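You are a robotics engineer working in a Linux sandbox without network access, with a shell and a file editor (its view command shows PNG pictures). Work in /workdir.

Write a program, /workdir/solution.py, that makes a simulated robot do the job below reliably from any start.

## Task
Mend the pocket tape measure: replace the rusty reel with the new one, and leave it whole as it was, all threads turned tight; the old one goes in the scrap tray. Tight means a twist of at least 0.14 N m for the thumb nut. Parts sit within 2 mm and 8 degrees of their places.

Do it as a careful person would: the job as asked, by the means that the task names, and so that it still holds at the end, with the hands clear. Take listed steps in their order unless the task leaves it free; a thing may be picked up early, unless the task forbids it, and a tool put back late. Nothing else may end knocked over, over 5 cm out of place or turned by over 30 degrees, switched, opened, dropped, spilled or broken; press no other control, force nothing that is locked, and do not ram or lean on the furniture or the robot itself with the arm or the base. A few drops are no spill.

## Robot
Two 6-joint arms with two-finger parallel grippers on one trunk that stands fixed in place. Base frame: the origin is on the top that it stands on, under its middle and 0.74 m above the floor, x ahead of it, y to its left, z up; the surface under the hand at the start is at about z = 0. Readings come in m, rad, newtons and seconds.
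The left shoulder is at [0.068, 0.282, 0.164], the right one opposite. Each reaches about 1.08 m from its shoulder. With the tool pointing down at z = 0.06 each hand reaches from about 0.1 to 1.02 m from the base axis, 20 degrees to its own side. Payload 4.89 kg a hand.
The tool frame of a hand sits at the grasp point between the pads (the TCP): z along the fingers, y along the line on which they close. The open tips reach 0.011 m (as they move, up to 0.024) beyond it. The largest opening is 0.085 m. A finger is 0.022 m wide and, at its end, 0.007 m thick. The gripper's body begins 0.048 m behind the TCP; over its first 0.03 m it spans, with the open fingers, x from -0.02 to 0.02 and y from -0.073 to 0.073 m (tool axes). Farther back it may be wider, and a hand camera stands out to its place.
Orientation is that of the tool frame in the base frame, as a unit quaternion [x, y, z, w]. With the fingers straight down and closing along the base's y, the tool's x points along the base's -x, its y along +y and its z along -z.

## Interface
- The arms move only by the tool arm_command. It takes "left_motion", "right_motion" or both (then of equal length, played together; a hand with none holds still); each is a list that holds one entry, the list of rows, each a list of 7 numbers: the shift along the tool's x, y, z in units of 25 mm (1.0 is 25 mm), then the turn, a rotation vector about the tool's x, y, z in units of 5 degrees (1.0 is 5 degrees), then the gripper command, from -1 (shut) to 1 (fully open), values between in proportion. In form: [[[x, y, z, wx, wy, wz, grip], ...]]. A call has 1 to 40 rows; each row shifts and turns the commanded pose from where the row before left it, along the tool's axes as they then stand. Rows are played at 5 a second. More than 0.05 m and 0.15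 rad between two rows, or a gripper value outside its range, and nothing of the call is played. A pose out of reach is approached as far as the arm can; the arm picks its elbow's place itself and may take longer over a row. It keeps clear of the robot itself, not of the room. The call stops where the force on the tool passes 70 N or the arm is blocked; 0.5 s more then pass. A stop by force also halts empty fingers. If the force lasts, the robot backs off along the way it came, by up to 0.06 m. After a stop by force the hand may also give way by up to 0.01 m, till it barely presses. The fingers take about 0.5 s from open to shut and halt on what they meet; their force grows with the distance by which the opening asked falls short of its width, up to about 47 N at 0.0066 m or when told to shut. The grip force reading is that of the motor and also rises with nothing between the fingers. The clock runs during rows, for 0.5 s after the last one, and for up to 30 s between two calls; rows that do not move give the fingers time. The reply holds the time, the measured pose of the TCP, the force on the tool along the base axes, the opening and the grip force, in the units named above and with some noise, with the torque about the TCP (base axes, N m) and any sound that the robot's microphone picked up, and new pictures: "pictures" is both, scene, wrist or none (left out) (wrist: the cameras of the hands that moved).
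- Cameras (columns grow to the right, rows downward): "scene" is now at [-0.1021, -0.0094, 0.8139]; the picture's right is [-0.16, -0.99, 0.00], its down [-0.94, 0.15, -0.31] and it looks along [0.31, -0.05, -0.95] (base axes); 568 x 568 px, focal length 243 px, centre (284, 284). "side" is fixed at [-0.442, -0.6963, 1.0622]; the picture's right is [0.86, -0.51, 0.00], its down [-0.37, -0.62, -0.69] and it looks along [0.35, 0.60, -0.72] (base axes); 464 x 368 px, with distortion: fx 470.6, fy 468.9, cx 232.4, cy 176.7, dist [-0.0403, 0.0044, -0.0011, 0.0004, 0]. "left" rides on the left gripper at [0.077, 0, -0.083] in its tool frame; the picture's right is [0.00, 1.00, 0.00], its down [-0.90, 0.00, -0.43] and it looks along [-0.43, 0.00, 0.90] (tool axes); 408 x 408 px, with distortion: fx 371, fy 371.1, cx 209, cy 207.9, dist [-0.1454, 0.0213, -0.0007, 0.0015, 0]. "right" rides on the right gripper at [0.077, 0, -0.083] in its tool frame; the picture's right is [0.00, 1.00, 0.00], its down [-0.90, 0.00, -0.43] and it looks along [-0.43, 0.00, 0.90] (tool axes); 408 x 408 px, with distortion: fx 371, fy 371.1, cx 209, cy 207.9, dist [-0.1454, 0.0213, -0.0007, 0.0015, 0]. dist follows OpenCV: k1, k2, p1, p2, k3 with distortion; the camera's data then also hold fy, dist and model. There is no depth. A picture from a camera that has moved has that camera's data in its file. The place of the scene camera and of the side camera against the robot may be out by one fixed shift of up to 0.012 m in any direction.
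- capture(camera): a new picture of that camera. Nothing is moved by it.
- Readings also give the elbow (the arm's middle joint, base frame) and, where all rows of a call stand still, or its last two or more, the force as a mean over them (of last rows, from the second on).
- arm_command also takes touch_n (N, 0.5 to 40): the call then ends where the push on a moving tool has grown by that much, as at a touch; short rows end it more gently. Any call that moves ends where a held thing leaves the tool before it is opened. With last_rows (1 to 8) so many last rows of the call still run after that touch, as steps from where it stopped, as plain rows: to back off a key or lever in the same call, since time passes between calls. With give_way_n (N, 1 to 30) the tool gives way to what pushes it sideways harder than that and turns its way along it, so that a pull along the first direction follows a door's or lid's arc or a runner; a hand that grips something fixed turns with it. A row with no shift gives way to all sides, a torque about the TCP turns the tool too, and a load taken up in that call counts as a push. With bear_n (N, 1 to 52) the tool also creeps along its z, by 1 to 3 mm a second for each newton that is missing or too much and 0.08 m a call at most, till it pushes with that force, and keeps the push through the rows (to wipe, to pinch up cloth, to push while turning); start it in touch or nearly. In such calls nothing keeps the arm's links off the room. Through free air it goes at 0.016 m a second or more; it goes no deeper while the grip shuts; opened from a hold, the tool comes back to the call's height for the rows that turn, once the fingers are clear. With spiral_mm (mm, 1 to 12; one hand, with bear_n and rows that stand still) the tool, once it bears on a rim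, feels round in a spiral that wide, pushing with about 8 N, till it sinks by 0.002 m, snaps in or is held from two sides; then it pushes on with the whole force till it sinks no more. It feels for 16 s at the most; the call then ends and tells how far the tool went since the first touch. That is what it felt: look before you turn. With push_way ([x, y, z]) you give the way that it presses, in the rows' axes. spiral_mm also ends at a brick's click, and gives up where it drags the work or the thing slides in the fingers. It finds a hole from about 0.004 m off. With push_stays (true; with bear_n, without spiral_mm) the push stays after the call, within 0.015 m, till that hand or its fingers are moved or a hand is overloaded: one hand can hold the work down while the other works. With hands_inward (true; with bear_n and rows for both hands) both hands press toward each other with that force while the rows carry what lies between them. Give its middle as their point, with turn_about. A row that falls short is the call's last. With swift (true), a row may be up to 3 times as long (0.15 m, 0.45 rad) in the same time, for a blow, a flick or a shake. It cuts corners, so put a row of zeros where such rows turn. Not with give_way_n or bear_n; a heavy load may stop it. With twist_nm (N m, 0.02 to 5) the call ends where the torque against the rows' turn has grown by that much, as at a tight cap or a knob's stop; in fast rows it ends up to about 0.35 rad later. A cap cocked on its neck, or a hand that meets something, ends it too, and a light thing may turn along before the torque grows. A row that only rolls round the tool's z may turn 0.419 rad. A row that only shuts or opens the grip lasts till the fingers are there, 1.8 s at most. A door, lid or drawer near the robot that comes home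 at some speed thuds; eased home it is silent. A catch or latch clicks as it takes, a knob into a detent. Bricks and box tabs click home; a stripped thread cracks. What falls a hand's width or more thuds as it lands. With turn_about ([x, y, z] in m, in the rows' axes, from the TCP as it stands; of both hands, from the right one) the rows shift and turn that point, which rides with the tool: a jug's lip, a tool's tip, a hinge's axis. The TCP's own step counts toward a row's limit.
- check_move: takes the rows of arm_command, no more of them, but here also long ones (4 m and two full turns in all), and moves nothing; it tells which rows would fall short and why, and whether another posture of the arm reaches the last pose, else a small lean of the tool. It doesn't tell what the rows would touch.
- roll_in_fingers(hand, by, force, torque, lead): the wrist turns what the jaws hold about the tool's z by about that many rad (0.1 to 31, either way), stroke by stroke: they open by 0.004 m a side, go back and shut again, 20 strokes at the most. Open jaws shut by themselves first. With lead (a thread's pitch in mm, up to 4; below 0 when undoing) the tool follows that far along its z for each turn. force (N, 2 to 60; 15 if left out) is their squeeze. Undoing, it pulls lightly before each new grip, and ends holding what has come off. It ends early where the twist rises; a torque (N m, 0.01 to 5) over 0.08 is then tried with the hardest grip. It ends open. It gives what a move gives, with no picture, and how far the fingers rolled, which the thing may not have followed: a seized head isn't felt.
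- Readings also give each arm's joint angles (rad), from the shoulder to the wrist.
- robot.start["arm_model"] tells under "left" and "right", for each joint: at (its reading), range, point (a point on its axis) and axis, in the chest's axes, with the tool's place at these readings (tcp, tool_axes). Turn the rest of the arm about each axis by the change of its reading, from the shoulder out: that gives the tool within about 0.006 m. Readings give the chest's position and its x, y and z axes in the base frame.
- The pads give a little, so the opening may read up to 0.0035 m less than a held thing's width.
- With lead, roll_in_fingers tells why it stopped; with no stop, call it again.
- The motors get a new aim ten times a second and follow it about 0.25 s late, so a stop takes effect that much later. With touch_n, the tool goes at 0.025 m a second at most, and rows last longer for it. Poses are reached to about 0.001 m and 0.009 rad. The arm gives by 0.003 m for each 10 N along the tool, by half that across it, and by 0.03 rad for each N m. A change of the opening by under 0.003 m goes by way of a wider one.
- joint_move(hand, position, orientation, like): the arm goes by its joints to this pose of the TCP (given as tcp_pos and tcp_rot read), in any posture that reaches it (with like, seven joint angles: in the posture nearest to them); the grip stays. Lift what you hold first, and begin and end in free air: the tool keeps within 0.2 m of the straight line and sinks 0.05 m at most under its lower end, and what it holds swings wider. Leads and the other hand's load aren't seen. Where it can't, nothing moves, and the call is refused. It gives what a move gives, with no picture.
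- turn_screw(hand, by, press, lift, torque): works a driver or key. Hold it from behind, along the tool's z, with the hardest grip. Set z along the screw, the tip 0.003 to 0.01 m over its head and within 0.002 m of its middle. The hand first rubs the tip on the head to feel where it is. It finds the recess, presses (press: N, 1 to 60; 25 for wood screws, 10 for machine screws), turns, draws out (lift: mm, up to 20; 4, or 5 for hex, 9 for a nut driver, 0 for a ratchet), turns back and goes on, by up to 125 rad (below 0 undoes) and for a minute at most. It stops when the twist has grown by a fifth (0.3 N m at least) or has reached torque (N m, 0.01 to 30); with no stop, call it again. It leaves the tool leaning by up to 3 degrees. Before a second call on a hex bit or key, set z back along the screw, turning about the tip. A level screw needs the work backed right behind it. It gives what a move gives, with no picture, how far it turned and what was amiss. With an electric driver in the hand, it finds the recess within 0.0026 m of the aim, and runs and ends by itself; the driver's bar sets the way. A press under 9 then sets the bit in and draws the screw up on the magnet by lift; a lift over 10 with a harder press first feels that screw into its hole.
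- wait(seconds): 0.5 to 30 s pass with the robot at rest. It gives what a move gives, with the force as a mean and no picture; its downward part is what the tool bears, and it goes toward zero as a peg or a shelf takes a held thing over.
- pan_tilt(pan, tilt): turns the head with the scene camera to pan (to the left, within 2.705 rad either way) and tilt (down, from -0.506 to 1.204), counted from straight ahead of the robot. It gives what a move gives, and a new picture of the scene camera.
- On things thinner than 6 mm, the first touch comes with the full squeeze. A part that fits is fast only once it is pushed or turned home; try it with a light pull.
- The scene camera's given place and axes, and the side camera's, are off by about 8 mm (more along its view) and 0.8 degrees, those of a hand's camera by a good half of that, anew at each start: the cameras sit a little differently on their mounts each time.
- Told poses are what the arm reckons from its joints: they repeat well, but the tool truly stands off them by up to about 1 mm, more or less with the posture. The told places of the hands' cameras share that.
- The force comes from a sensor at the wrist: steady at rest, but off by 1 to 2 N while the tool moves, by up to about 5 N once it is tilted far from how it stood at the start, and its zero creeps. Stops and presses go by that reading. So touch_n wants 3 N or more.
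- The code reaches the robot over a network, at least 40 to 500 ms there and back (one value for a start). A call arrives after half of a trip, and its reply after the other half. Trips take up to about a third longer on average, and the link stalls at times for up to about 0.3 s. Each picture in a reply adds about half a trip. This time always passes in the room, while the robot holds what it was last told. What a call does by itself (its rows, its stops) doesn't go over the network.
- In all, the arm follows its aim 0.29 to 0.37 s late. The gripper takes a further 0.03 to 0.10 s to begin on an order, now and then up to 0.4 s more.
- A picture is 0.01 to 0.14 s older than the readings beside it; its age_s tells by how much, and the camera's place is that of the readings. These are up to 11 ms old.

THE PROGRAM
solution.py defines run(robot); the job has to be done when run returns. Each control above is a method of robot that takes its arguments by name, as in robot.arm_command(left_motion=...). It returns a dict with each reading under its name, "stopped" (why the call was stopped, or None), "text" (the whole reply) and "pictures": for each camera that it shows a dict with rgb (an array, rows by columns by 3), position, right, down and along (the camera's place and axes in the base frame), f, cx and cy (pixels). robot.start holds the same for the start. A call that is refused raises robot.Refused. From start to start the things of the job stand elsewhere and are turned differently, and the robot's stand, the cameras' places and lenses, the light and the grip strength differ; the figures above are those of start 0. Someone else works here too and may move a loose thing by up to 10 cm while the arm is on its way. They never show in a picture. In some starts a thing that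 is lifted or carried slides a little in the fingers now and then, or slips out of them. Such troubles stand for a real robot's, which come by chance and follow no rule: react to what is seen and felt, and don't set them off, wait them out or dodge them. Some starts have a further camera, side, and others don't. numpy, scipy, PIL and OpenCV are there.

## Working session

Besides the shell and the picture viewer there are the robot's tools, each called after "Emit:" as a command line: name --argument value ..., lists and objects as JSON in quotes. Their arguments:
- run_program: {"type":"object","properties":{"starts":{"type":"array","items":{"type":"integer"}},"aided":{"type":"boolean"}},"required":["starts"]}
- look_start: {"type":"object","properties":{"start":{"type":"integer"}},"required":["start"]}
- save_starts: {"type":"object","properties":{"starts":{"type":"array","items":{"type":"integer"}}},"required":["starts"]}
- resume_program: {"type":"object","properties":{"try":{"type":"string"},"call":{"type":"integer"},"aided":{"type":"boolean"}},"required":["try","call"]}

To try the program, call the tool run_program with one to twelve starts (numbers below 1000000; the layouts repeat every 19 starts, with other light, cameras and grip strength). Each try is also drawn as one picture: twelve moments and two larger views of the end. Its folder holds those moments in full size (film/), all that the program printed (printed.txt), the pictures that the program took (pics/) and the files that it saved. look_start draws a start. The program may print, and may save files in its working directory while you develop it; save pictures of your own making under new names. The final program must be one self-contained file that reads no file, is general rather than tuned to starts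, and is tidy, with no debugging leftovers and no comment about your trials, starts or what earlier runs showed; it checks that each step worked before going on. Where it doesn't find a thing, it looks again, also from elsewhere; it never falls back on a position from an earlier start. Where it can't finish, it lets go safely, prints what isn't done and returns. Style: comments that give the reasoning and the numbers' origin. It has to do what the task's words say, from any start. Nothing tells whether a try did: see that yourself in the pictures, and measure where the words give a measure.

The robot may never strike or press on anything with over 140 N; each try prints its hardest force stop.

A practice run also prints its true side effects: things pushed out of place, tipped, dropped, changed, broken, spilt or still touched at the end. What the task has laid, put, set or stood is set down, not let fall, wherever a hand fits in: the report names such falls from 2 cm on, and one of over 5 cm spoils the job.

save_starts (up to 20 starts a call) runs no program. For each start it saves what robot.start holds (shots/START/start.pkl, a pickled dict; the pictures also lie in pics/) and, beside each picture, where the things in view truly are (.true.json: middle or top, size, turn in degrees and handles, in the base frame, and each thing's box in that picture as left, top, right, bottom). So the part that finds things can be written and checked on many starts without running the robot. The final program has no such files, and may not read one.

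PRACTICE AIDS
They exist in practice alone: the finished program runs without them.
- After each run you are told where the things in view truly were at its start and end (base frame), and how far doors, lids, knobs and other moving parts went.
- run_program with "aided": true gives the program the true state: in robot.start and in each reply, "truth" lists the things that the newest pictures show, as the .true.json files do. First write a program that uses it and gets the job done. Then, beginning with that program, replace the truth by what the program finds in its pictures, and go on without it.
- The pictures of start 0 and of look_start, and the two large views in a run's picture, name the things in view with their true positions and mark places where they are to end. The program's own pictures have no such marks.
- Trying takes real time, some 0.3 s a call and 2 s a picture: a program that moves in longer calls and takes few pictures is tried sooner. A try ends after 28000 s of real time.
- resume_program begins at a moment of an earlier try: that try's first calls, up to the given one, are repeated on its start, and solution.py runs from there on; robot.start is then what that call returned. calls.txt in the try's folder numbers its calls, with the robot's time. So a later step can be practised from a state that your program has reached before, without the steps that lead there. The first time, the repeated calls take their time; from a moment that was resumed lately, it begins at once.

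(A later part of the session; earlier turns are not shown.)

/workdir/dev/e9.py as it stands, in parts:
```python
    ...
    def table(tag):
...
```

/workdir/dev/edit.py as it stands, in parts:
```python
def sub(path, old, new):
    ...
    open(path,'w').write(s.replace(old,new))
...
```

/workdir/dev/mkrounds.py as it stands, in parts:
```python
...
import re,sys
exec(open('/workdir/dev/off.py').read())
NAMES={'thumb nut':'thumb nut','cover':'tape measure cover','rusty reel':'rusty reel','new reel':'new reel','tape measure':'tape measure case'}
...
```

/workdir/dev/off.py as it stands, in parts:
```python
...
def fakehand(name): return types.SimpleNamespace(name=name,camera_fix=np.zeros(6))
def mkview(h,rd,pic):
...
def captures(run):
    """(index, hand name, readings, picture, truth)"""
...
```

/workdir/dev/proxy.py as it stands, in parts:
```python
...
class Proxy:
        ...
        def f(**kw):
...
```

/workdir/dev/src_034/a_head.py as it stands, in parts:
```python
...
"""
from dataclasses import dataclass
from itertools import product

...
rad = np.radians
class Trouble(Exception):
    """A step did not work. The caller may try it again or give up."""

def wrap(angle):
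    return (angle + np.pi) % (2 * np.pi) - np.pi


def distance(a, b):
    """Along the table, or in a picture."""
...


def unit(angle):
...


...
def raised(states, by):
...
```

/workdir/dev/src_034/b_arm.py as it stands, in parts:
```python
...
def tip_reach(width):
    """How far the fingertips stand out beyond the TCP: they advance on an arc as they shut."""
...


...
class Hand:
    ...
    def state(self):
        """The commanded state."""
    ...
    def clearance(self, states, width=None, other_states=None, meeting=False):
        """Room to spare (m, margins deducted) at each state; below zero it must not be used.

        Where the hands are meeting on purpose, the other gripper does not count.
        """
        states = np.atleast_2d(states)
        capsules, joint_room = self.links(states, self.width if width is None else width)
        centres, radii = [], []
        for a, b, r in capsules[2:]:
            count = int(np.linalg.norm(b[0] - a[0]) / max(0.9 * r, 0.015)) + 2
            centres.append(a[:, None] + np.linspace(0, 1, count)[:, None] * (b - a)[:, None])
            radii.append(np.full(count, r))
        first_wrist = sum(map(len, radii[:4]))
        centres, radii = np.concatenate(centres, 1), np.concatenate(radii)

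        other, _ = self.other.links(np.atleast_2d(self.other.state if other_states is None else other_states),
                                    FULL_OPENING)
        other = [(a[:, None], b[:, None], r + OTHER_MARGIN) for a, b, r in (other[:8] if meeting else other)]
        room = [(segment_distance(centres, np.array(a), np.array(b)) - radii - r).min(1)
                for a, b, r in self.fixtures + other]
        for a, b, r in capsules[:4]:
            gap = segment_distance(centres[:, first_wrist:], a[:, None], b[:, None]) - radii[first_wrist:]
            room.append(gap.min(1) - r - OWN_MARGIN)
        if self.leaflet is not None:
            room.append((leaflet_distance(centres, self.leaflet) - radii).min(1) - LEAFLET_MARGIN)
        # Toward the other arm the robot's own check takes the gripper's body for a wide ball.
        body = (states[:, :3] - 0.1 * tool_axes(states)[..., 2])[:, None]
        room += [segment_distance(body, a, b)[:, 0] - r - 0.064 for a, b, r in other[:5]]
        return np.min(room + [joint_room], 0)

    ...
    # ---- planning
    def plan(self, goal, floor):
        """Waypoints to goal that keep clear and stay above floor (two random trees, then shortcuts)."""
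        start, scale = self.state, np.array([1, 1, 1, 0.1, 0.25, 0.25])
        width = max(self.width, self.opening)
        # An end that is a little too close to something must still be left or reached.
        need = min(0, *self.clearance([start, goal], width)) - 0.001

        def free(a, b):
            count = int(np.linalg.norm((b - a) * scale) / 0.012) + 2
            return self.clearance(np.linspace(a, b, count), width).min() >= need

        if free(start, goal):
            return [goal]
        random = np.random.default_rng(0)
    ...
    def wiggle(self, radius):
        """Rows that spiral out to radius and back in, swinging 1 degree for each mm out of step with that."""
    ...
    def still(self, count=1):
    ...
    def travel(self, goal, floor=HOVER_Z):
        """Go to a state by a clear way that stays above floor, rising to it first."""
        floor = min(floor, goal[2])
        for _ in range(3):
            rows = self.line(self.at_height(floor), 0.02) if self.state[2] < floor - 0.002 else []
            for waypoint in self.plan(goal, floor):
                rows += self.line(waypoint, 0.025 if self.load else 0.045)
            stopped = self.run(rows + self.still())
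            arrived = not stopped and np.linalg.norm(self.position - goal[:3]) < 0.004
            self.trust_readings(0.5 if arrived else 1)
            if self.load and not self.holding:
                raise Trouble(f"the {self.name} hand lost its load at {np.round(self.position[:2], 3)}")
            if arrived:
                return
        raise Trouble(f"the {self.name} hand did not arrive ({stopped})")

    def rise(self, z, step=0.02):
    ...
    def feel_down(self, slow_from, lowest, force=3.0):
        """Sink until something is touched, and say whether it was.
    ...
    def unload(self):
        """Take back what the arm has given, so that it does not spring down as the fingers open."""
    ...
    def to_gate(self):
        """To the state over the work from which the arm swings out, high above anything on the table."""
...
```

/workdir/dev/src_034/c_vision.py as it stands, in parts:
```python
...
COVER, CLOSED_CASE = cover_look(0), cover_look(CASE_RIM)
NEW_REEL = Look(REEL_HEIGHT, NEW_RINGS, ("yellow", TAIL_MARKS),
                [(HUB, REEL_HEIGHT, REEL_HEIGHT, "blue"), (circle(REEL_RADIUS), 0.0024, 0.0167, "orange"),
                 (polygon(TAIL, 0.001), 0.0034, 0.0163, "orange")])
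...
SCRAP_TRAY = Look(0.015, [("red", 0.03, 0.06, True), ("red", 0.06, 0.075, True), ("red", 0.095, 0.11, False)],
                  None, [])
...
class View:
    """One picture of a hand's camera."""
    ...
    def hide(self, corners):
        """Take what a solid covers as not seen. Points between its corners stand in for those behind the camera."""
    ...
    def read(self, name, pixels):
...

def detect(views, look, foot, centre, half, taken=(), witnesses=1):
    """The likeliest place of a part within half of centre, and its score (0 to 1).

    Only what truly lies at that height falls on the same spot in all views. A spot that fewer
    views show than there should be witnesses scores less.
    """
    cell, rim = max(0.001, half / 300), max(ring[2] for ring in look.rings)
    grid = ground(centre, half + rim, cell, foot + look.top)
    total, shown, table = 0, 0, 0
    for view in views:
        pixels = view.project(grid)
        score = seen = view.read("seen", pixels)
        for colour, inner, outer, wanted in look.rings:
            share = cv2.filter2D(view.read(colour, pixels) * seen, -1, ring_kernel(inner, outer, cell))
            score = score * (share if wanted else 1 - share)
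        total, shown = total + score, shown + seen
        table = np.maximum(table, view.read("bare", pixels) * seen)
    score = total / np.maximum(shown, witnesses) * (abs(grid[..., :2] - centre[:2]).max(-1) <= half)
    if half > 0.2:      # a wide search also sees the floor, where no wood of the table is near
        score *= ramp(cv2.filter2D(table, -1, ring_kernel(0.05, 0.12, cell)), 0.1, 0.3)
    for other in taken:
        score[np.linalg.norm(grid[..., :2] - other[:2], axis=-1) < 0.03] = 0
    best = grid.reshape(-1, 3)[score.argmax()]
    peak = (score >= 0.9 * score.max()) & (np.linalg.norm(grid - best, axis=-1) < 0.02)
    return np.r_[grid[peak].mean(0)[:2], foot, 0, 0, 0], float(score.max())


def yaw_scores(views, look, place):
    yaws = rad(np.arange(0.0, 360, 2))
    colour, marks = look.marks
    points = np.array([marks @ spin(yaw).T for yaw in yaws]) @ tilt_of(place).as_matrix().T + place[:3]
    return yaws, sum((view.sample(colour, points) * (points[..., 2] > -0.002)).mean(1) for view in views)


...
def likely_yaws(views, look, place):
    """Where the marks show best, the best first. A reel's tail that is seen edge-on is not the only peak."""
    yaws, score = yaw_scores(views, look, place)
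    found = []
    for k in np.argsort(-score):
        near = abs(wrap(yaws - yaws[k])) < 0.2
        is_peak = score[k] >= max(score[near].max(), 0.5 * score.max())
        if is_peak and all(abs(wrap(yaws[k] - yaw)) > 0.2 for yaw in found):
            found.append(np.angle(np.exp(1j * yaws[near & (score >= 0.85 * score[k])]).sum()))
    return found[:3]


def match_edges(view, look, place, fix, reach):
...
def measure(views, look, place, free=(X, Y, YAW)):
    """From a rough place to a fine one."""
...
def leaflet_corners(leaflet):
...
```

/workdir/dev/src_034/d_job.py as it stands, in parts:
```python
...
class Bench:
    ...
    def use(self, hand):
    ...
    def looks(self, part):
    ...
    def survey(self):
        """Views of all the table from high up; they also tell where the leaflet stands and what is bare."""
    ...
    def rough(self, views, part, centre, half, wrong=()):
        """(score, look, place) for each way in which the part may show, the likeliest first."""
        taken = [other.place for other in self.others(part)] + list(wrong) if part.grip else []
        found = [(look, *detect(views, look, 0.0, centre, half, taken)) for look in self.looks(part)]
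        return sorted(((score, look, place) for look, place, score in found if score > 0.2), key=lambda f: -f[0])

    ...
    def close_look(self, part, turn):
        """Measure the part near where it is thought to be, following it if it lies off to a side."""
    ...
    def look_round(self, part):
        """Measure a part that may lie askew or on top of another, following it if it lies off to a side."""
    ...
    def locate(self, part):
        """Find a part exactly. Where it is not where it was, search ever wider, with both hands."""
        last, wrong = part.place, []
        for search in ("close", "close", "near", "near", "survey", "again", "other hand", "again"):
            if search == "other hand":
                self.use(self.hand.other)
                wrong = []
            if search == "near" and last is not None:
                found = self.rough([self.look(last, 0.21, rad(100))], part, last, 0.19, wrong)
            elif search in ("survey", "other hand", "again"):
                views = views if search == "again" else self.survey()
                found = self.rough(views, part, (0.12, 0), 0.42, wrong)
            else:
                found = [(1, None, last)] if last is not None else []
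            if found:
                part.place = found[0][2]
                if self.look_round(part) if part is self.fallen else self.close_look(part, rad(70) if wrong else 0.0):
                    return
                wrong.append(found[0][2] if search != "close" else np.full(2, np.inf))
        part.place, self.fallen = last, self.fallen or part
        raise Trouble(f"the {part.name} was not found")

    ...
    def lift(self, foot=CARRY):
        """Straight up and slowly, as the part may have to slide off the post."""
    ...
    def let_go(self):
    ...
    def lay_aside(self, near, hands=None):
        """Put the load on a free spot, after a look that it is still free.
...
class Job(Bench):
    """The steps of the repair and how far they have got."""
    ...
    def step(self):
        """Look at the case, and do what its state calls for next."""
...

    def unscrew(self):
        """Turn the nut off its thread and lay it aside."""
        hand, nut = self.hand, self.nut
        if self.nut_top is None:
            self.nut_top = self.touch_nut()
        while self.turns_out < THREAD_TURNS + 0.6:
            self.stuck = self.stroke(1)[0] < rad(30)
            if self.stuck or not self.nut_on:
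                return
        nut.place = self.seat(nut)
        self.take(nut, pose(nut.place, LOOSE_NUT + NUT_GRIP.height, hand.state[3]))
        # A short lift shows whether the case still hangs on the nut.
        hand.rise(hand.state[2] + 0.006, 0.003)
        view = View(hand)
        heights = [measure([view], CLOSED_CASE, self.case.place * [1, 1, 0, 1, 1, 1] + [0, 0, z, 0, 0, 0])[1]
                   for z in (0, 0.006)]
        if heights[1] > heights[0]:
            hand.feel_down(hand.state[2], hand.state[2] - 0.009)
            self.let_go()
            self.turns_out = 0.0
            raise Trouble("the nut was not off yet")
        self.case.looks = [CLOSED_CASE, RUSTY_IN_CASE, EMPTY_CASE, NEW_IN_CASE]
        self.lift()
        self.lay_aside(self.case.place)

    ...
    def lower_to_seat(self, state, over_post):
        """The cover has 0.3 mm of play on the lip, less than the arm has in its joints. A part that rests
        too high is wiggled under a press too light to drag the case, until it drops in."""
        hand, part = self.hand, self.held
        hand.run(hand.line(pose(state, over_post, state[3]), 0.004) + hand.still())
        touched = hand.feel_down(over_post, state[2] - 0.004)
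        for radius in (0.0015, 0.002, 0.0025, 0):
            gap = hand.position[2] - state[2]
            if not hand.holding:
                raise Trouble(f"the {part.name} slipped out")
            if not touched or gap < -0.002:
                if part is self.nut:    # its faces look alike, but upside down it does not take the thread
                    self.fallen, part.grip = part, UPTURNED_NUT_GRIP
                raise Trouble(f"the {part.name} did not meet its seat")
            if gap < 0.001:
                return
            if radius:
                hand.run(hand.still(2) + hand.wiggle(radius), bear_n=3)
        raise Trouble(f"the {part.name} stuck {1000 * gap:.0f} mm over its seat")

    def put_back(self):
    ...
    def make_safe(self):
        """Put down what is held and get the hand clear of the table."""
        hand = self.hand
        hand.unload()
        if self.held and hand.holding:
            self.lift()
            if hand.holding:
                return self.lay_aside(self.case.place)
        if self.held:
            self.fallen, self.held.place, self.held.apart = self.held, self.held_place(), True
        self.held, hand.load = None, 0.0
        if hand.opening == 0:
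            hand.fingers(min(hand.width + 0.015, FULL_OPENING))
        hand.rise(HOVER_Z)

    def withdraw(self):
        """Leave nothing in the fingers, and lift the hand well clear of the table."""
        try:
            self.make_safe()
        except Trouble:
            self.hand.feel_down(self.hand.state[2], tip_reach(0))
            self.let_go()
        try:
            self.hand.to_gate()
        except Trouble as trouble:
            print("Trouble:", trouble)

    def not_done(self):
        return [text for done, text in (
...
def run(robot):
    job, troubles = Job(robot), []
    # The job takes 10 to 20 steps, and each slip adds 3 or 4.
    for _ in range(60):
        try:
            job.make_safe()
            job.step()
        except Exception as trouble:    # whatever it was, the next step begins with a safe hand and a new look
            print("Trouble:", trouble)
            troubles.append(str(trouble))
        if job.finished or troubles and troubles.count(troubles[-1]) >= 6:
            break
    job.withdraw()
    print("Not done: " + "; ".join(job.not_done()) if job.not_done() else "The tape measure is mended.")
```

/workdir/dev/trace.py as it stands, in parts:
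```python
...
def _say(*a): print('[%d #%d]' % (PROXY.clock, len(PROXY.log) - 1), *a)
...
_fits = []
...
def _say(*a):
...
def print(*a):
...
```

```bash
cd /workdir; cat > /tmp/e4.py <<'EOF'
exec(open('/workdir/dev/edit.py').read())
# ---- arm
sub(B,'''a, b)[:, 0] - r - 0.064 for''','''a, b)[:, 0] - r - 0.071 for''')
sub(B,'''    def plan(self, goal, floor):
        """Waypoints to goal that keep clear and stay above floor (two random trees, then shortcuts)."""''',
'''    def plan(self, goal, floor, spare):
        """Waypoints to goal with that much room to spare and above floor (two random trees, then shortcuts)."""''')
sub(B,'''need = min(0, *self.clearance''','''need = min(spare, *self.clearance''')
sub(B,'''        """Go to a state by a clear way that stays above floor, rising to it first."""
        floor = min(floor, goal[2])
        for _ in range(3):
''','''        """Go to a state by a clear way that stays above floor, rising to it first.

        A hand that was stopped had less room than was thought, so it then asks for more.
        """
        floor = min(floor, goal[2])
        for spare in (0, 0.01, 0.025):
''')
sub(B,'''self.plan(goal, floor):''','''self.plan(goal, floor, spare):''')
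# ---- vision
sub(C,'''        total, shown = total + score, shown + seen
''','''        if half > 0.2:      # from high up the views disagree by some mm
            score = cv2.dilate(score, np.ones((5, 5))) * seen
        total, shown = total + score, shown + seen
''')
# ---- job
sub(D,'''        found = [(look, *detect(views, look, 0.0, centre, half, taken)) for look in self.looks(part)]
''','''        witnesses = min(len(views), 2)
        found = [(look, *detect(views, look, 0.0, centre, half, taken, witnesses)) for look in self.looks(part)]
''')
sub(D,'''        last, wrong = part.place, []
        for search in ("close", "close", "near", "near", "survey", "again", "other hand", "again"):
            if search == "other hand":
                self.use(self.hand.other)
                wrong = []
            if search == "near" and last is not None:
                found = self.rough([self.look(last, 0.21, rad(100))], part, last, 0.19, wrong)
            elif search in ("survey", "other hand", "again"):
                views = views if search == "again" else self.survey()
                found = self.rough(views, part, (0.12, 0), 0.42, wrong)
            else:
                found = [(1, None, last)] if last is not None else []
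            if found:
                part.place = found[0][2]
                if self.look_round(part) if part is self.fallen else self.close_look(part, rad(70) if wrong else 0.0):
                    return
                wrong.append(found[0][2] if search != "close" else np.full(2, np.inf))
        part.place, self.fallen''','''        last, wrong, views, turn = part.place, [], [], 0.0
        for search in ("close", "close", "near", "near", "survey", "again", "other hand", "again"):
            found = [(1, None, last)] if search == "close" and last is not None else []
            with going_on():
                if search == "other hand":
                    wrong = []
                    self.use(self.hand.other)
                if search in ("survey", "other hand"):
                    views = self.survey()
                if views:
                    found = self.rough(views, part, (0.12, 0), 0.42, wrong)
                elif search == "near" and last is not None:
                    found = self.rough([self.look(last, 0.21, rad(100))], part, last, 0.19, wrong)
                if found:
                    part.place = found[0][2]
                    if self.look_round(part) if part is self.fallen else self.close_look(part, turn):
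                        return
            turn = rad(70)
            if found and search != "close":
                wrong.append(found[0][2])
        part.place, self.fallen''')
sub(D,'''            if search == "other hand":
                self.use(self.hand.other)
            if search == "near" and self.tray.place is not None:
                found = self.rough([self.look(self.tray.place, 0.21)], self.tray, self.tray.place, 0.19)
            else:
                found = self.rough(self.survey(), self.tray, (0.12, 0), 0.42)
            if found:''','''            found = []
            with going_on():
                if search == "other hand":
                    self.use(self.hand.other)
                if search == "near" and self.tray.place is not None:
                    found = self.rough([self.look(self.tray.place, 0.21)], self.tray, self.tray.place, 0.19)
                else:
                    found = self.rough(self.survey(), self.tray, (0.12, 0), 0.42)
            if found:''')
sub(A,'''from dataclasses import dataclass
''','''from contextlib import contextmanager
from dataclasses import dataclass
''')
sub(A,'''def wrap(angle):''','''@contextmanager
def going_on():
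    """For an attempt that has another behind it: a trouble is told, and ends only this one."""
    try:
        yield
    except Trouble as trouble:
        print("Trouble:", trouble)


def wrap(angle):''')
sub(D,'''        # A short lift shows whether the case still hangs on the nut.
        hand.rise(hand.state[2] + 0.006, 0.003)
        view = View(hand)
        heights = [measure([view], CLOSED_CASE, self.case.place * [1, 1, 0, 1, 1, 1] + [0, 0, z, 0, 0, 0])[1]
                   for z in (0, 0.006)]
        if heights[1] > heights[0]:
            hand.feel_down(hand.state[2], hand.state[2] - 0.009)
            self.let_go()
''','''        if self.case_hangs():
            self.let_go()
''')
sub(D,'''    def unscrew(self):''','''    def case_hangs(self):
        """Whether the held nut is on its thread: then a short lift takes the case along, which is set down again."""
        hand = self.hand
        hand.unload()
        hand.rise(hand.state[2] + 0.006, 0.003)
        view = View(hand)
        lying, lifted = (measure([view], CLOSED_CASE, raised(self.case.place, by))[1] for by in (0, 0.006))
        if lifted > lying:
            hand.feel_down(hand.state[2], hand.state[2] - 0.009)
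        return lifted > lying

    def unscrew(self):''')
sub(D,'''            if gap < 0.001:
                return
            if radius:
                hand.run(hand.still(2) + hand.wiggle(radius), bear_n=3)
        raise Trouble(f"the {part.name} stuck {1000 * gap:.0f} mm over its seat")
''','''            # Under half of the step: a cover that is not in rests 2.3 mm higher, a nut on the post's end 3 mm.
            if gap < (0.0014 if part is self.nut else 0.001):
                return
            if radius:
                hand.run(hand.still(2) + hand.wiggle(radius), bear_n=3)
        if not (part is self.nut and self.case_hangs()):
            raise Trouble(f"the {part.name} stuck {1000 * gap:.0f} mm over its seat")
''')
sub(D,'''        if self.held and hand.holding:
            self.lift()
            if hand.holding:
                return self.lay_aside(self.case.place)
        if self.held:
''','''        if self.held and hand.holding:
            with going_on():
                self.lift()
                self.lay_aside(self.case.place)
        if self.held and hand.holding:
            # Failing that it is let go where it comes to rest, even with the case hanging on it.
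            hand.feel_down(hand.state[2], tip_reach(0))
            hand.unload()
            self.shifted = True
        if self.held:
''')
sub(D,'''    def withdraw(self):
        """Leave nothing in the fingers, and lift the hand well clear of the table."""
        try:
            self.make_safe()
        except Trouble:
            self.hand.feel_down(self.hand.state[2], tip_reach(0))
            self.let_go()
        try:
            self.hand.to_gate()
        except Trouble as trouble:
            print("Trouble:", trouble)

''','')
sub(D,'''    job, troubles = Job(robot), []
''','''    job, troubles, repeats = Job(robot), [], 0
''')
sub(D,'''            job.make_safe()
            job.step()
''','''            job.make_safe()
            if repeats in (3, 6):       # the other hand sees and reaches things differently
                job.use(job.hand.other)
            repeats = 0
            job.step()
''')
sub(D,'''            troubles.append(str(trouble))
        if job.finished or troubles and troubles.count(troubles[-1]) >= 6:
            break
    job.withdraw()
''','''            troubles.append(str(trouble))
            repeats = troubles.count(str(trouble))
        if job.finished or repeats >= 8:
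            break
    with going_on():
        job.make_safe()
        job.hand.to_gate()
''')
EOF
python3 /tmp/e4.py; ./build.sh dev
cat > /tmp/sv.py <<'EOF'
exec(open('/workdir/dev/off.py').read())
import re
new=detect
old_src=open('/workdir/dev/src_034/c_vision.py').read()
ns=dict(globals()); exec(old_src[old_src.index('def detect('):old_src.index('def yaw_scores')],ns); old=ns['detect']
for run in sys.argv[1:]:
    tr=open(f'/workdir/runs/{run}/trace.txt').read()
    lf=re.search(r'leaflet \(([-\d.]+) ([-\d.]+) 0.0 y([-\d.]+)',tr)
    h=fakehand('right'); views=[mkview(h,c[2],c[3]) for c in captures(run)[:4]]
    if lf:
        for v in views: v.hide(leaflet_corners(np.array([float(lf[1])/1000,float(lf[2])/1000,rad(float(lf[3]))])))
    out=[]
    for look in (CLOSED_CASE,NEW_REEL,SCRAP_TRAY):
        p,s=new(views,look,0,np.array([.12,0]),0.42,(),2)
        far=[p]+([p+np.r_[0.04*unit(a)[:2],0,0,0,0] for a in np.arange(0,6.28,.7)] if look is SCRAP_TRAY else [])
        s2=new(views,look,0,np.array([.12,0]),0.42,far,2)[1]
        q,t=old(views,look,0,np.array([.12,0]),0.42,(),1)
        out.append('(%4.0f %4.0f) %.2f/%.2f old %.2f d%3.0f'%(*p[:2]*1000,s,s2,t,distance(p,q)*1000))
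    print(run[-7:],' | '.join(out),flush=True)
EOF
time (ls runs | grep -E '^(035_start98|033|032)' | OMP_NUM_THREADS=1 timeout 300 xargs -P2 -n4 python3 /tmp/sv.py)
```

```text
start76 ( 104   17) 0.53/0.20 old 0.41 d  5 | (  26  211) 0.39/0.10 old 0.26 d  1 | ( -16 -219) 0.47/0.19 old 0.68 d 11
start72 ( 224   95) 0.73/0.38 old 0.44 d  1 | ( 116  208) 0.89/0.02 old 0.55 d  2 | ( 121 -169) 0.70/0.17 old 0.69 d  0
start77 ( 128  104) 0.68/0.31 old 0.47 d  0 | ( 245  213) 0.93/0.13 old 0.76 d  1 | ( 152 -106) 0.71/0.17 old 0.70 d  0
start73 ( 106  -23) 0.62/0.31 old 0.50 d  0 | (  41  155) 0.55/0.13 old 0.41 d  1 | (  54 -232) 0.81/0.19 old 0.81 d  0
start78 ( 165  -75) 0.84/0.34 old 0.62 d  2 | (  56  288) 0.36/0.14 old 0.30 d  0 | (  26 -172) 0.74/0.18 old 0.72 d  0
start74 ( 118   -8) 0.89/0.38 old 0.68 d  0 | ( 100  138) 0.86/0.04 old 0.64 d  0 | (  63 -197) 0.75/0.18 old 0.74 d  0
start79 ( 125  -28) 0.49/0.30 old 0.40 d  1 | (  20 -111) 0.80/0.07 old 0.64 d  0 | (  29  188) 0.62/0.20 old 0.61 d  0
start75 ( 105   72) 0.77/0.25 old 0.53 d  1 | ( 195   53) 0.96/0.14 old 0.72 d  1 | ( 168 -120) 0.79/0.18 old 0.78 d  0
start80 ( 200   19) 0.81/0.21 old 0.54 d  0 | ( 232  157) 0.89/0.05 old 0.63 d  2 | (  68 -193) 0.79/0.18 old 0.78 d  0
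tart114 ( 114   14) 0.71/0.27 old 0.54 d  1 | (  36  200) 0.60/0.10 old 0.52 d  1 | (  -7 -214) 0.53/0.21 old 0.65 d 15
start81 ( 137   26) 0.76/0.24 old 0.72 d  0 | ( 202  128) 0.90/0.11 old 0.87 d  0 | ( 108 -170) 0.77/0.18 old 0.77 d  0
start76 ( 104   17) 0.53/0.21 old 0.41 d  5 | (  26  211) 0.39/0.11 old 0.26 d  1 | ( -16 -219) 0.47/0.19 old 0.68 d 11
start82 ( 240   36) 0.94/0.22 old 0.85 d  0 | ( 219  132) 0.98/0.02 old 0.88 d  0 | (  91 -146) 0.79/0.19 old 0.79 d  0
start84 ( 251   77) 0.91/0.34 old 0.75 d  0 | (  95  271) 0.65/0.04 old 0.62 d  0 | ( 130   12) 0.68/0.18 old 0.67 d  0
start83 (  59  126) 0.47/0.23 old 0.29 d  3 | ( 186   68) 0.68/0.11 old 0.34 d  2 | ( 119 -123) 0.70/0.17 old 0.69 d  0
start85 ( 184   -8) 0.82/0.30 old 0.66 d  1 | ( 241  108) 0.87/0.07 old 0.70 d  0 | ( 175 -176) 0.76/0.18 old 0.76 d  0
start86 ( 142   28) 0.59/0.30 old 0.38 d  1 | ( 254  -10) 0.70/0.10 old 0.46 d  3 | (  70 -168) 0.87/0.20 old 0.84 d  0
start90 ( 226  132) 0.84/0.26 old 0.69 d  0 | ( 243  -13) 0.81/0.01 old 0.66 d  1 | ( 141 -166) 0.78/0.18 old 0.77 d  0
start87 ( 244  129) 0.89/0.51 old 0.83 d  0 | ( 172  339) 0.97/0.01 old 0.96 d  0 | (  79 -193) 0.75/0.18 old 0.75 d  0
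start91 ( 228   92) 0.85/0.28 old 0.59 d  1 | ( 119  202) 0.87/0.02 old 0.54 d  1 | ( 127 -174) 0.73/0.17 old 0.72 d  0
start88 ( 142   40) 0.72/0.21 old 0.51 d  4 | ( 250   27) 0.79/0.06 old 0.50 d  3 | ( 130 -147) 0.69/0.17 old 0.69 d  0
start92 ( 111  -21) 0.61/0.26 old 0.45 d  2 | (  48  153) 0.54/0.14 old 0.38 d  3 | (  60 -228) 0.75/0.18 old 0.75 d  0
start89 (  22   95) 0.30/0.25 old 0.28 d  1 | ( 161  169) 0.85/0.03 old 0.52 d  1 | (  36 -140) 0.81/0.18 old 0.80 d  0
start95 ( 112   11) 0.87/0.31 old 0.67 d  1 | (  35  195) 0.81/0.11 old 0.73 d  1 | (  -4 -217) 0.49/0.20 old 0.53 d 14
start98 ( 125  -27) 0.54/0.39 old 0.37 d478 | (  22 -110) 0.83/0.07 old 0.52 d  2 | (  32  187) 0.58/0.19 old 0.57 d  0
real	1m22.610s
user	2m22.777s
sys	0m4.518s
```

```bash
cd /workdir; cat > dev/exp_hang.py <<'EOF'

# ---- experiment: make the nut seem stuck once, in two layouts
_lts, _ch = Job.lower_to_seat, Job.case_hangs
def _lower(s, state, over):
    kind = 1 if distance(s.home, (0.167, -0.078)) < 0.01 else 2 if distance(s.home, (0.186, -0.008)) < 0.01 else 0
    if s.held is s.nut and kind and not getattr(s, 'forced', 0):
        s.forced = kind; s.blind = kind == 2
        _say('FORCED stuck', kind)
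        state = raised(state, -0.0018)
    return _lts(s, state, over)
def _hangs(s):
    if getattr(s, 'blind', False):
        s.blind = False
        return False
    r = _ch(s); _say('case hangs', r, [round(f[1][1], 2) for f in _fits[-6:]]); return r
Job.lower_to_seat, Job.case_hangs = _lower, _hangs
EOF
cat src/*.py dev/trace.py dev/exp_hang.py dev/proxy.py > solution.py; python3 -c "exec(open('solution.py').read())"; cp -r src dev/src_036
```

```text
(no output)
```

Emit:
run_program --starts '[98,116,123,106,107,108,109,110,111,112,113,122]'

```text
start 98: the program ran to its end; ended at 742 s after 436 calls; force stops 0; side effects: none; picture: runs/036_start98/film.png
truly, at the start (base frame, m): tape measure case middle [0.125, -0.03, 0.017], turned 42.0 degrees; new reel middle [0.024, -0.107, 0.009], turned 67.0 degrees; tape measure cover middle [0.125, -0.03, 0.018], turned 42.0 degrees; thumb nut middle [0.124, -0.031, 0.031], turned 42.0 degrees; scrap tray top [0.028, 0.182, 0.004], turned 64.0 degrees
truly, at the end (base frame, m): tape measure case middle [0.125, -0.03, 0.017], turned 42.0 degrees; new reel middle [0.132, -0.029, 0.012], turned 43.0 degrees; tape measure cover middle [0.125, -0.03, 0.018], turned 42.0 degrees; thumb nut middle [0.124, -0.031, 0.031], turned 19.0 degrees; rusty reel middle [0.046, 0.194, 0.013], turned 33.0 degrees; scrap tray top [0.028, 0.182, 0.004], turned 64.0 degrees; refill tray middle [0.054, -0.269, 0.006], turned 100.0 degrees
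The tape measure is mended.

start 116: the program ran to its end; ended at 808 s after 508 calls; force stops 0; side effects: none; picture: runs/036_start116/film.png
truly, at the start (base frame, m): tape measure case middle [0.167, -0.08, 0.017], turned -92.0 degrees; new reel middle [0.064, 0.273, 0.013], turned -45.0 degrees; tape measure cover middle [0.167, -0.08, 0.018], turned -92.0 degrees; thumb nut middle [0.167, -0.078, 0.031], turned -92.0 degrees; scrap tray top [0.03, -0.173, 0.004], turned -100.0 degrees; pocket tape measure leaflet middle [0.383, 0.049, 0.133], turned -91.0 degrees
truly, at the end (base frame, m): tape measure case middle [0.179, -0.081, 0.017], turned -93.0 degrees; new reel middle [0.175, -0.087, 0.012], turned -93.0 degrees; tape measure cover middle [0.179, -0.081, 0.018], turned -92.0 degrees; thumb nut middle [0.179, -0.08, 0.031], turned 91.0 degrees; rusty reel middle [0.043, -0.168, 0.013], turned -41.0 degrees; scrap tray top [0.03, -0.173, 0.004], turned -100.0 degrees; pocket tape measure leaflet middle [0.383, 0.049, 0.133], turned -91.0 degrees; refill tray middle [0.023, 0.245, 0.006], turned -88.0 degrees
Trouble: the grip on the thumb nut failed
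The tape measure is mended.

start 123: the program ran to its end; ended at 676 s after 399 calls; force stops 0; side effects: none; picture: runs/036_start123/film.png
truly, at the start (base frame, m): tape measure case middle [0.185, -0.008, 0.017], turned -136.0 degrees; new reel middle [0.235, 0.107, 0.009], turned -138.0 degrees; tape measure cover middle [0.185, -0.008, 0.018], turned -136.0 degrees; thumb nut middle [0.186, -0.007, 0.031], turned -136.0 degrees; scrap tray top [0.177, -0.176, 0.004], turned -64.0 degrees; pocket tape measure leaflet middle [0.436, 0.001, 0.133], turned -93.0 degrees; scrap tray middle [0.177, -0.176, 0.013], turned -64.0 degrees
truly, at the end (base frame, m): tape measure case middle [0.185, -0.008, 0.017], turned -137.0 degrees; new reel middle [0.178, -0.01, 0.012], turned -139.0 degrees; tape measure cover middle [0.185, -0.008, 0.018], turned -137.0 degrees; thumb nut middle [0.186, -0.007, 0.031], turned 66.0 degrees; rusty reel middle [0.178, -0.182, 0.013], turned -86.0 degrees; scrap tray top [0.177, -0.176, 0.004], turned -64.0 degrees; pocket tape measure leaflet middle [0.436, 0.001, 0.133], turned -93.0 degrees; scrap tray middle [0.177, -0.176, 0.013], turned -64.0 degrees
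Trouble: the thumb nut stuck 2 mm over its seat
Trouble: the thumb nut did not come to rest where it should
The tape measure is mended.

start 106: the program ran to its end; ended at 925 s after 495 calls; force stops 0; side effects: none; picture: runs/036_start106/film.png
truly, at the start (base frame, m): tape measure case middle [0.244, 0.129, 0.017], turned -137.0 degrees; new reel middle [0.179, 0.346, 0.009], turned 49.0 degrees; tape measure cover middle [0.244, 0.129, 0.018], turned -137.0 degrees; thumb nut middle [0.245, 0.129, 0.031], turned -137.0 degrees; scrap tray top [0.08, -0.194, 0.004], turned -101.0 degrees; pocket tape measure leaflet middle [0.428, -0.089, 0.133], turned -83.0 degrees; blue tray middle [0.213, 0.833, 0.015], turned -90.0 degrees
truly, at the end (base frame, m): tape measure case middle [0.245, 0.128, 0.017], turned -138.0 degrees; new reel middle [0.238, 0.125, 0.012], turned -135.0 degrees; tape measure cover middle [0.245, 0.128, 0.018], turned -138.0 degrees; thumb nut middle [0.246, 0.129, 0.031], turned -160.0 degrees; rusty reel middle [0.088, -0.186, 0.013], turned 96.0 degrees; scrap tray top [0.08, -0.194, 0.004], turned -101.0 degrees; pocket tape measure leaflet middle [0.428, -0.089, 0.133], turned -83.0 degrees; scrap tray middle [0.08, -0.194, 0.013], turned -101.0 degrees
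The tape measure is mended.

start 107: the program ran to its end; ended at 720 s after 360 calls; force stops 0; side effects: none; picture: runs/036_start107/film.png
truly, at the start (base frame, m): tape measure case middle [0.14, 0.042, 0.017], turned -94.0 degrees; new reel middle [0.253, 0.023, 0.009], turned -66.0 degrees; tape measure cover middle [0.14, 0.042, 0.018], turned -94.0 degrees; thumb nut middle [0.141, 0.043, 0.031], turned -94.0 degrees; rusty reel middle [0.137, 0.036, 0.012], turned -94.0 degrees; scrap tray top [0.129, -0.146, 0.004], turned -74.0 degrees; pocket tape measure leaflet middle [0.419, 0.152, 0.133], turned -86.0 degrees
truly, at the end (base frame, m): tape measure case middle [0.137, 0.049, 0.017], turned -94.0 degrees; new reel middle [0.133, 0.043, 0.012], turned -93.0 degrees; tape measure cover middle [0.137, 0.049, 0.018], turned -94.0 degrees; thumb nut middle [0.137, 0.05, 0.031], turned 154.0 degrees; rusty reel middle [0.134, -0.149, 0.013], turned -40.0 degrees; scrap tray top [0.129, -0.146, 0.004], turned -74.0 degrees; scrap tray middle [0.129, -0.146, 0.013], turned -74.0 degrees
The tape measure is mended.

start 108: the program ran to its end; ended at 1052 s after 545 calls; force stops 0; side effects: none; picture: runs/036_start108/film.png
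truly, at the start (base frame, m): tape measure case middle [0.007, 0.107, 0.017], turned -39.0 degrees; new reel middle [0.171, 0.177, 0.009], turned 84.0 degrees; tape measure cover middle [0.007, 0.107, 0.018], turned -39.0 degrees; thumb nut middle [0.006, 0.108, 0.031], turned -39.0 degrees; scrap tray top [0.044, -0.139, 0.004], turned -89.0 degrees; pocket tape measure leaflet middle [0.367, 0.089, 0.133], turned -105.0 degrees
truly, at the end (base frame, m): tape measure case middle [0.008, 0.109, 0.017], turned -38.0 degrees; new reel middle [0.011, 0.102, 0.012], turned -37.0 degrees; tape measure cover middle [0.008, 0.109, 0.018], turned -38.0 degrees; thumb nut middle [0.007, 0.109, 0.031], turned -150.0 degrees; rusty reel middle [0.037, -0.138, 0.013], turned 172.0 degrees; scrap tray top [0.044, -0.139, 0.004], turned -89.0 degrees; pocket tape measure leaflet middle [0.367, 0.089, 0.133], turned -105.0 degrees; refill tray middle [0.039, 0.25, 0.006], turned -108.0 degrees
Trouble: no clear way for the right hand
Trouble: the grip on the new reel failed
The tape measure is mended.

start 109: the program ran to its end; ended at 732 s after 424 calls; force stops 0; side effects: none; picture: runs/036_start109/film.png
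truly, at the start (base frame, m): tape measure case middle [0.224, 0.129, 0.017], turned -122.0 degrees; new reel middle [0.234, -0.015, 0.009], turned -161.0 degrees; tape measure cover middle [0.224, 0.129, 0.018], turned -122.0 degrees; thumb nut middle [0.225, 0.13, 0.031], turned -122.0 degrees; scrap tray top [0.142, -0.169, 0.004], turned -121.0 degrees; pocket tape measure leaflet middle [0.421, 0.034, 0.133], turned -92.0 degrees
truly, at the end (base frame, m): tape measure case middle [0.23, 0.143, 0.017], turned -122.0 degrees; new reel middle [0.224, 0.139, 0.012], turned -120.0 degrees; tape measure cover middle [0.23, 0.143, 0.018], turned -122.0 degrees; thumb nut middle [0.231, 0.144, 0.031], turned -145.0 degrees; rusty reel middle [0.145, -0.175, 0.013], turned -56.0 degrees; scrap tray top [0.142, -0.169, 0.004], turned -121.0 degrees; pocket tape measure leaflet middle [0.421, 0.034, 0.133], turned -92.0 degrees; scrap tray middle [0.142, -0.169, 0.013], turned -121.0 degrees
Trouble: the right hand lost its load at [0.1 0.2]
The tape measure is mended.

start 110: the program ran to its end; ended at 803 s after 491 calls; force stops 0; side effects: none; picture: runs/036_start110/film.png
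truly, at the start (base frame, m): tape measure case middle [0.228, 0.094, 0.017], turned -121.0 degrees; new reel middle [0.11, 0.208, 0.013], turned -165.0 degrees; tape measure cover middle [0.228, 0.094, 0.018], turned -121.0 degrees; thumb nut middle [0.229, 0.095, 0.031], turned -121.0 degrees; rusty reel middle [0.222, 0.09, 0.012], turned -121.0 degrees; scrap tray top [0.126, -0.172, 0.004], turned -80.0 degrees; pocket tape measure leaflet middle [0.403, 0.045, 0.133], turned -85.0 degrees
truly, at the end (base frame, m): tape measure case middle [0.226, 0.105, 0.017], turned -121.0 degrees; new reel middle [0.22, 0.101, 0.012], turned -119.0 degrees; tape measure cover middle [0.226, 0.105, 0.018], turned -121.0 degrees; thumb nut middle [0.227, 0.106, 0.031], turned 33.0 degrees; rusty reel middle [0.129, -0.176, 0.013], turned -57.0 degrees; scrap tray top [0.126, -0.172, 0.004], turned -80.0 degrees; pocket tape measure leaflet middle [0.403, 0.045, 0.133], turned -85.0 degrees; refill tray middle [0.118, 0.238, 0.006], turned -83.0 degrees
Trouble: no clear way for the right hand
The tape measure is mended.

start 111: the program ran to its end; ended at 1047 s after 560 calls; force stops 0; side effects: none; picture: runs/036_start111/film.png
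truly, at the start (base frame, m): tape measure case middle [0.109, -0.023, 0.017], turned -39.0 degrees; new reel middle [0.042, 0.148, 0.013], turned -82.0 degrees; tape measure cover middle [0.109, -0.023, 0.018], turned -39.0 degrees; thumb nut middle [0.108, -0.022, 0.031], turned -39.0 degrees; scrap tray top [0.056, -0.229, 0.004], turned -118.0 degrees; pocket tape measure leaflet middle [0.331, 0.039, 0.133], turned -96.0 degrees
truly, at the end (base frame, m): tape measure case middle [0.109, -0.023, 0.017], turned -34.0 degrees; new reel middle [0.112, -0.029, 0.012], turned -32.0 degrees; tape measure cover middle [0.109, -0.023, 0.018], turned -35.0 degrees; thumb nut middle [0.108, -0.023, 0.031], turned -79.0 degrees; rusty reel middle [0.063, -0.228, 0.013], turned 64.0 degrees; scrap tray top [0.056, -0.229, 0.004], turned -118.0 degrees; pocket tape measure leaflet middle [0.331, 0.039, 0.133], turned -96.0 degrees; scrap tray middle [0.056, -0.229, 0.013], turned -118.0 degrees
The tape measure is mended.

start 112: the program ran to its end; ended at 843 s after 425 calls; force stops 0; side effects: none; picture: runs/036_start112/film.png
truly, at the start (base frame, m): tape measure case middle [0.118, -0.012, 0.017], turned -111.0 degrees; new reel middle [0.097, 0.128, 0.013], turned -93.0 degrees; tape measure cover middle [0.118, -0.012, 0.018], turned -111.0 degrees; thumb nut middle [0.119, -0.011, 0.031], turned -111.0 degrees; scrap tray top [0.064, -0.2, 0.004], turned -81.0 degrees; pocket tape measure leaflet middle [0.425, 0.093, 0.133], turned -74.0 degrees
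truly, at the end (base frame, m): tape measure case middle [0.119, -0.013, 0.017], turned -111.0 degrees; new reel middle [0.114, -0.017, 0.012], turned -112.0 degrees; tape measure cover middle [0.119, -0.013, 0.018], turned -111.0 degrees; thumb nut middle [0.12, -0.011, 0.031], turned -89.0 degrees; rusty reel middle [0.063, -0.205, 0.013], turned -101.0 degrees; scrap tray top [0.064, -0.2, 0.004], turned -81.0 degrees; pocket tape measure leaflet middle [0.425, 0.093, 0.133], turned -74.0 degrees; refill tray middle [0.139, 0.133, 0.006], turned -106.0 degrees
The tape measure is mended.

start 113: the program ran to its end; ended at 883 s after 546 calls; force stops 0; side effects: none; picture: runs/036_start113/film.png
truly, at the start (base frame, m): tape measure case middle [0.104, 0.068, 0.017], turned -104.0 degrees; new reel middle [0.192, 0.042, 0.009], turned -80.0 degrees; tape measure cover middle [0.104, 0.068, 0.018], turned -104.0 degrees; thumb nut middle [0.104, 0.07, 0.031], turned -104.0 degrees; rusty reel middle [0.099, 0.063, 0.012], turned -104.0 degrees; scrap tray top [0.167, -0.123, 0.004], turned -95.0 degrees; pocket tape measure leaflet middle [0.429, 0.009, 0.133], turned -102.0 degrees
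truly, at the end (base frame, m): tape measure case middle [0.103, 0.07, 0.017], turned -104.0 degrees; new reel middle [0.099, 0.064, 0.012], turned -103.0 degrees; tape measure cover middle [0.103, 0.07, 0.018], turned -104.0 degrees; thumb nut middle [0.103, 0.071, 0.031], turned -173.0 degrees; rusty reel middle [0.171, -0.126, 0.013], turned -43.0 degrees; scrap tray top [0.167, -0.124, 0.004], turned -95.0 degrees; pocket tape measure leaflet middle [0.429, 0.009, 0.133], turned -102.0 degrees; refill tray middle [0.07, 0.237, 0.006], turned -122.0 degrees
The tape measure is mended.

start 122: the program ran to its end; ended at 716 s after 371 calls; force stops 0; side effects: none; picture: runs/036_start122/film.png
truly, at the start (base frame, m): tape measure case middle [0.251, 0.077, 0.017], turned -92.0 degrees; new reel middle [0.088, 0.264, 0.013], turned -102.0 degrees; tape measure cover middle [0.251, 0.077, 0.018], turned -92.0 degrees; thumb nut middle [0.251, 0.078, 0.031], turned -92.0 degrees; rusty reel middle [0.248, 0.07, 0.012], turned -92.0 degrees; scrap tray top [0.132, 0.01, 0.004], turned 92.0 degrees; pocket tape measure leaflet middle [0.426, -0.053, 0.133], turned -89.0 degrees; scrap tray middle [0.132, 0.01, 0.013], turned 92.0 degrees
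truly, at the end (base frame, m): tape measure case middle [0.246, 0.091, 0.017], turned -94.0 degrees; new reel middle [0.242, 0.086, 0.012], turned -97.0 degrees; tape measure cover middle [0.246, 0.091, 0.018], turned -94.0 degrees; thumb nut middle [0.246, 0.092, 0.031], turned 154.0 degrees; rusty reel middle [0.122, 0.013, 0.013], turned -161.0 degrees; scrap tray top [0.132, 0.01, 0.004], turned 92.0 degrees; pocket tape measure leaflet middle [0.426, -0.053, 0.133], turned -89.0 degrees; scrap tray middle [0.132, 0.01, 0.013], turned 92.0 degrees
The tape measure is mended.
```

```bash
cd /workdir; ls; cat build.sh; grep -l BUG runs/036*/trace.txt 2>/dev/null | head; ls runs | tail -15; wc -l src/*
```

```text
build.sh
dev
pics
runs
shots
solution.py
src
start0
trace.txt
#!/bin/bash
# ./build.sh [dev]: join the sources into solution.py
cd /workdir
cat src/a_head.py src/b_arm.py src/c_vision.py src/d_job.py > solution.py
[ "$1" = dev ] && cat dev/trace.py dev/proxy.py >> solution.py
python3 -c "import ast;ast.parse(open('solution.py').read());exec(open('solution.py').read())"
034_start99
035_start97
035_start98
036_start106
036_start107
036_start108
036_start109
036_start110
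036_start111
036_start112
036_start113
036_start116
036_start122
036_start123
036_start98
    76 src/a_head.py
   386 src/b_arm.py
   517 src/c_vision.py
  1100 src/d_job.py
  2079 total
```

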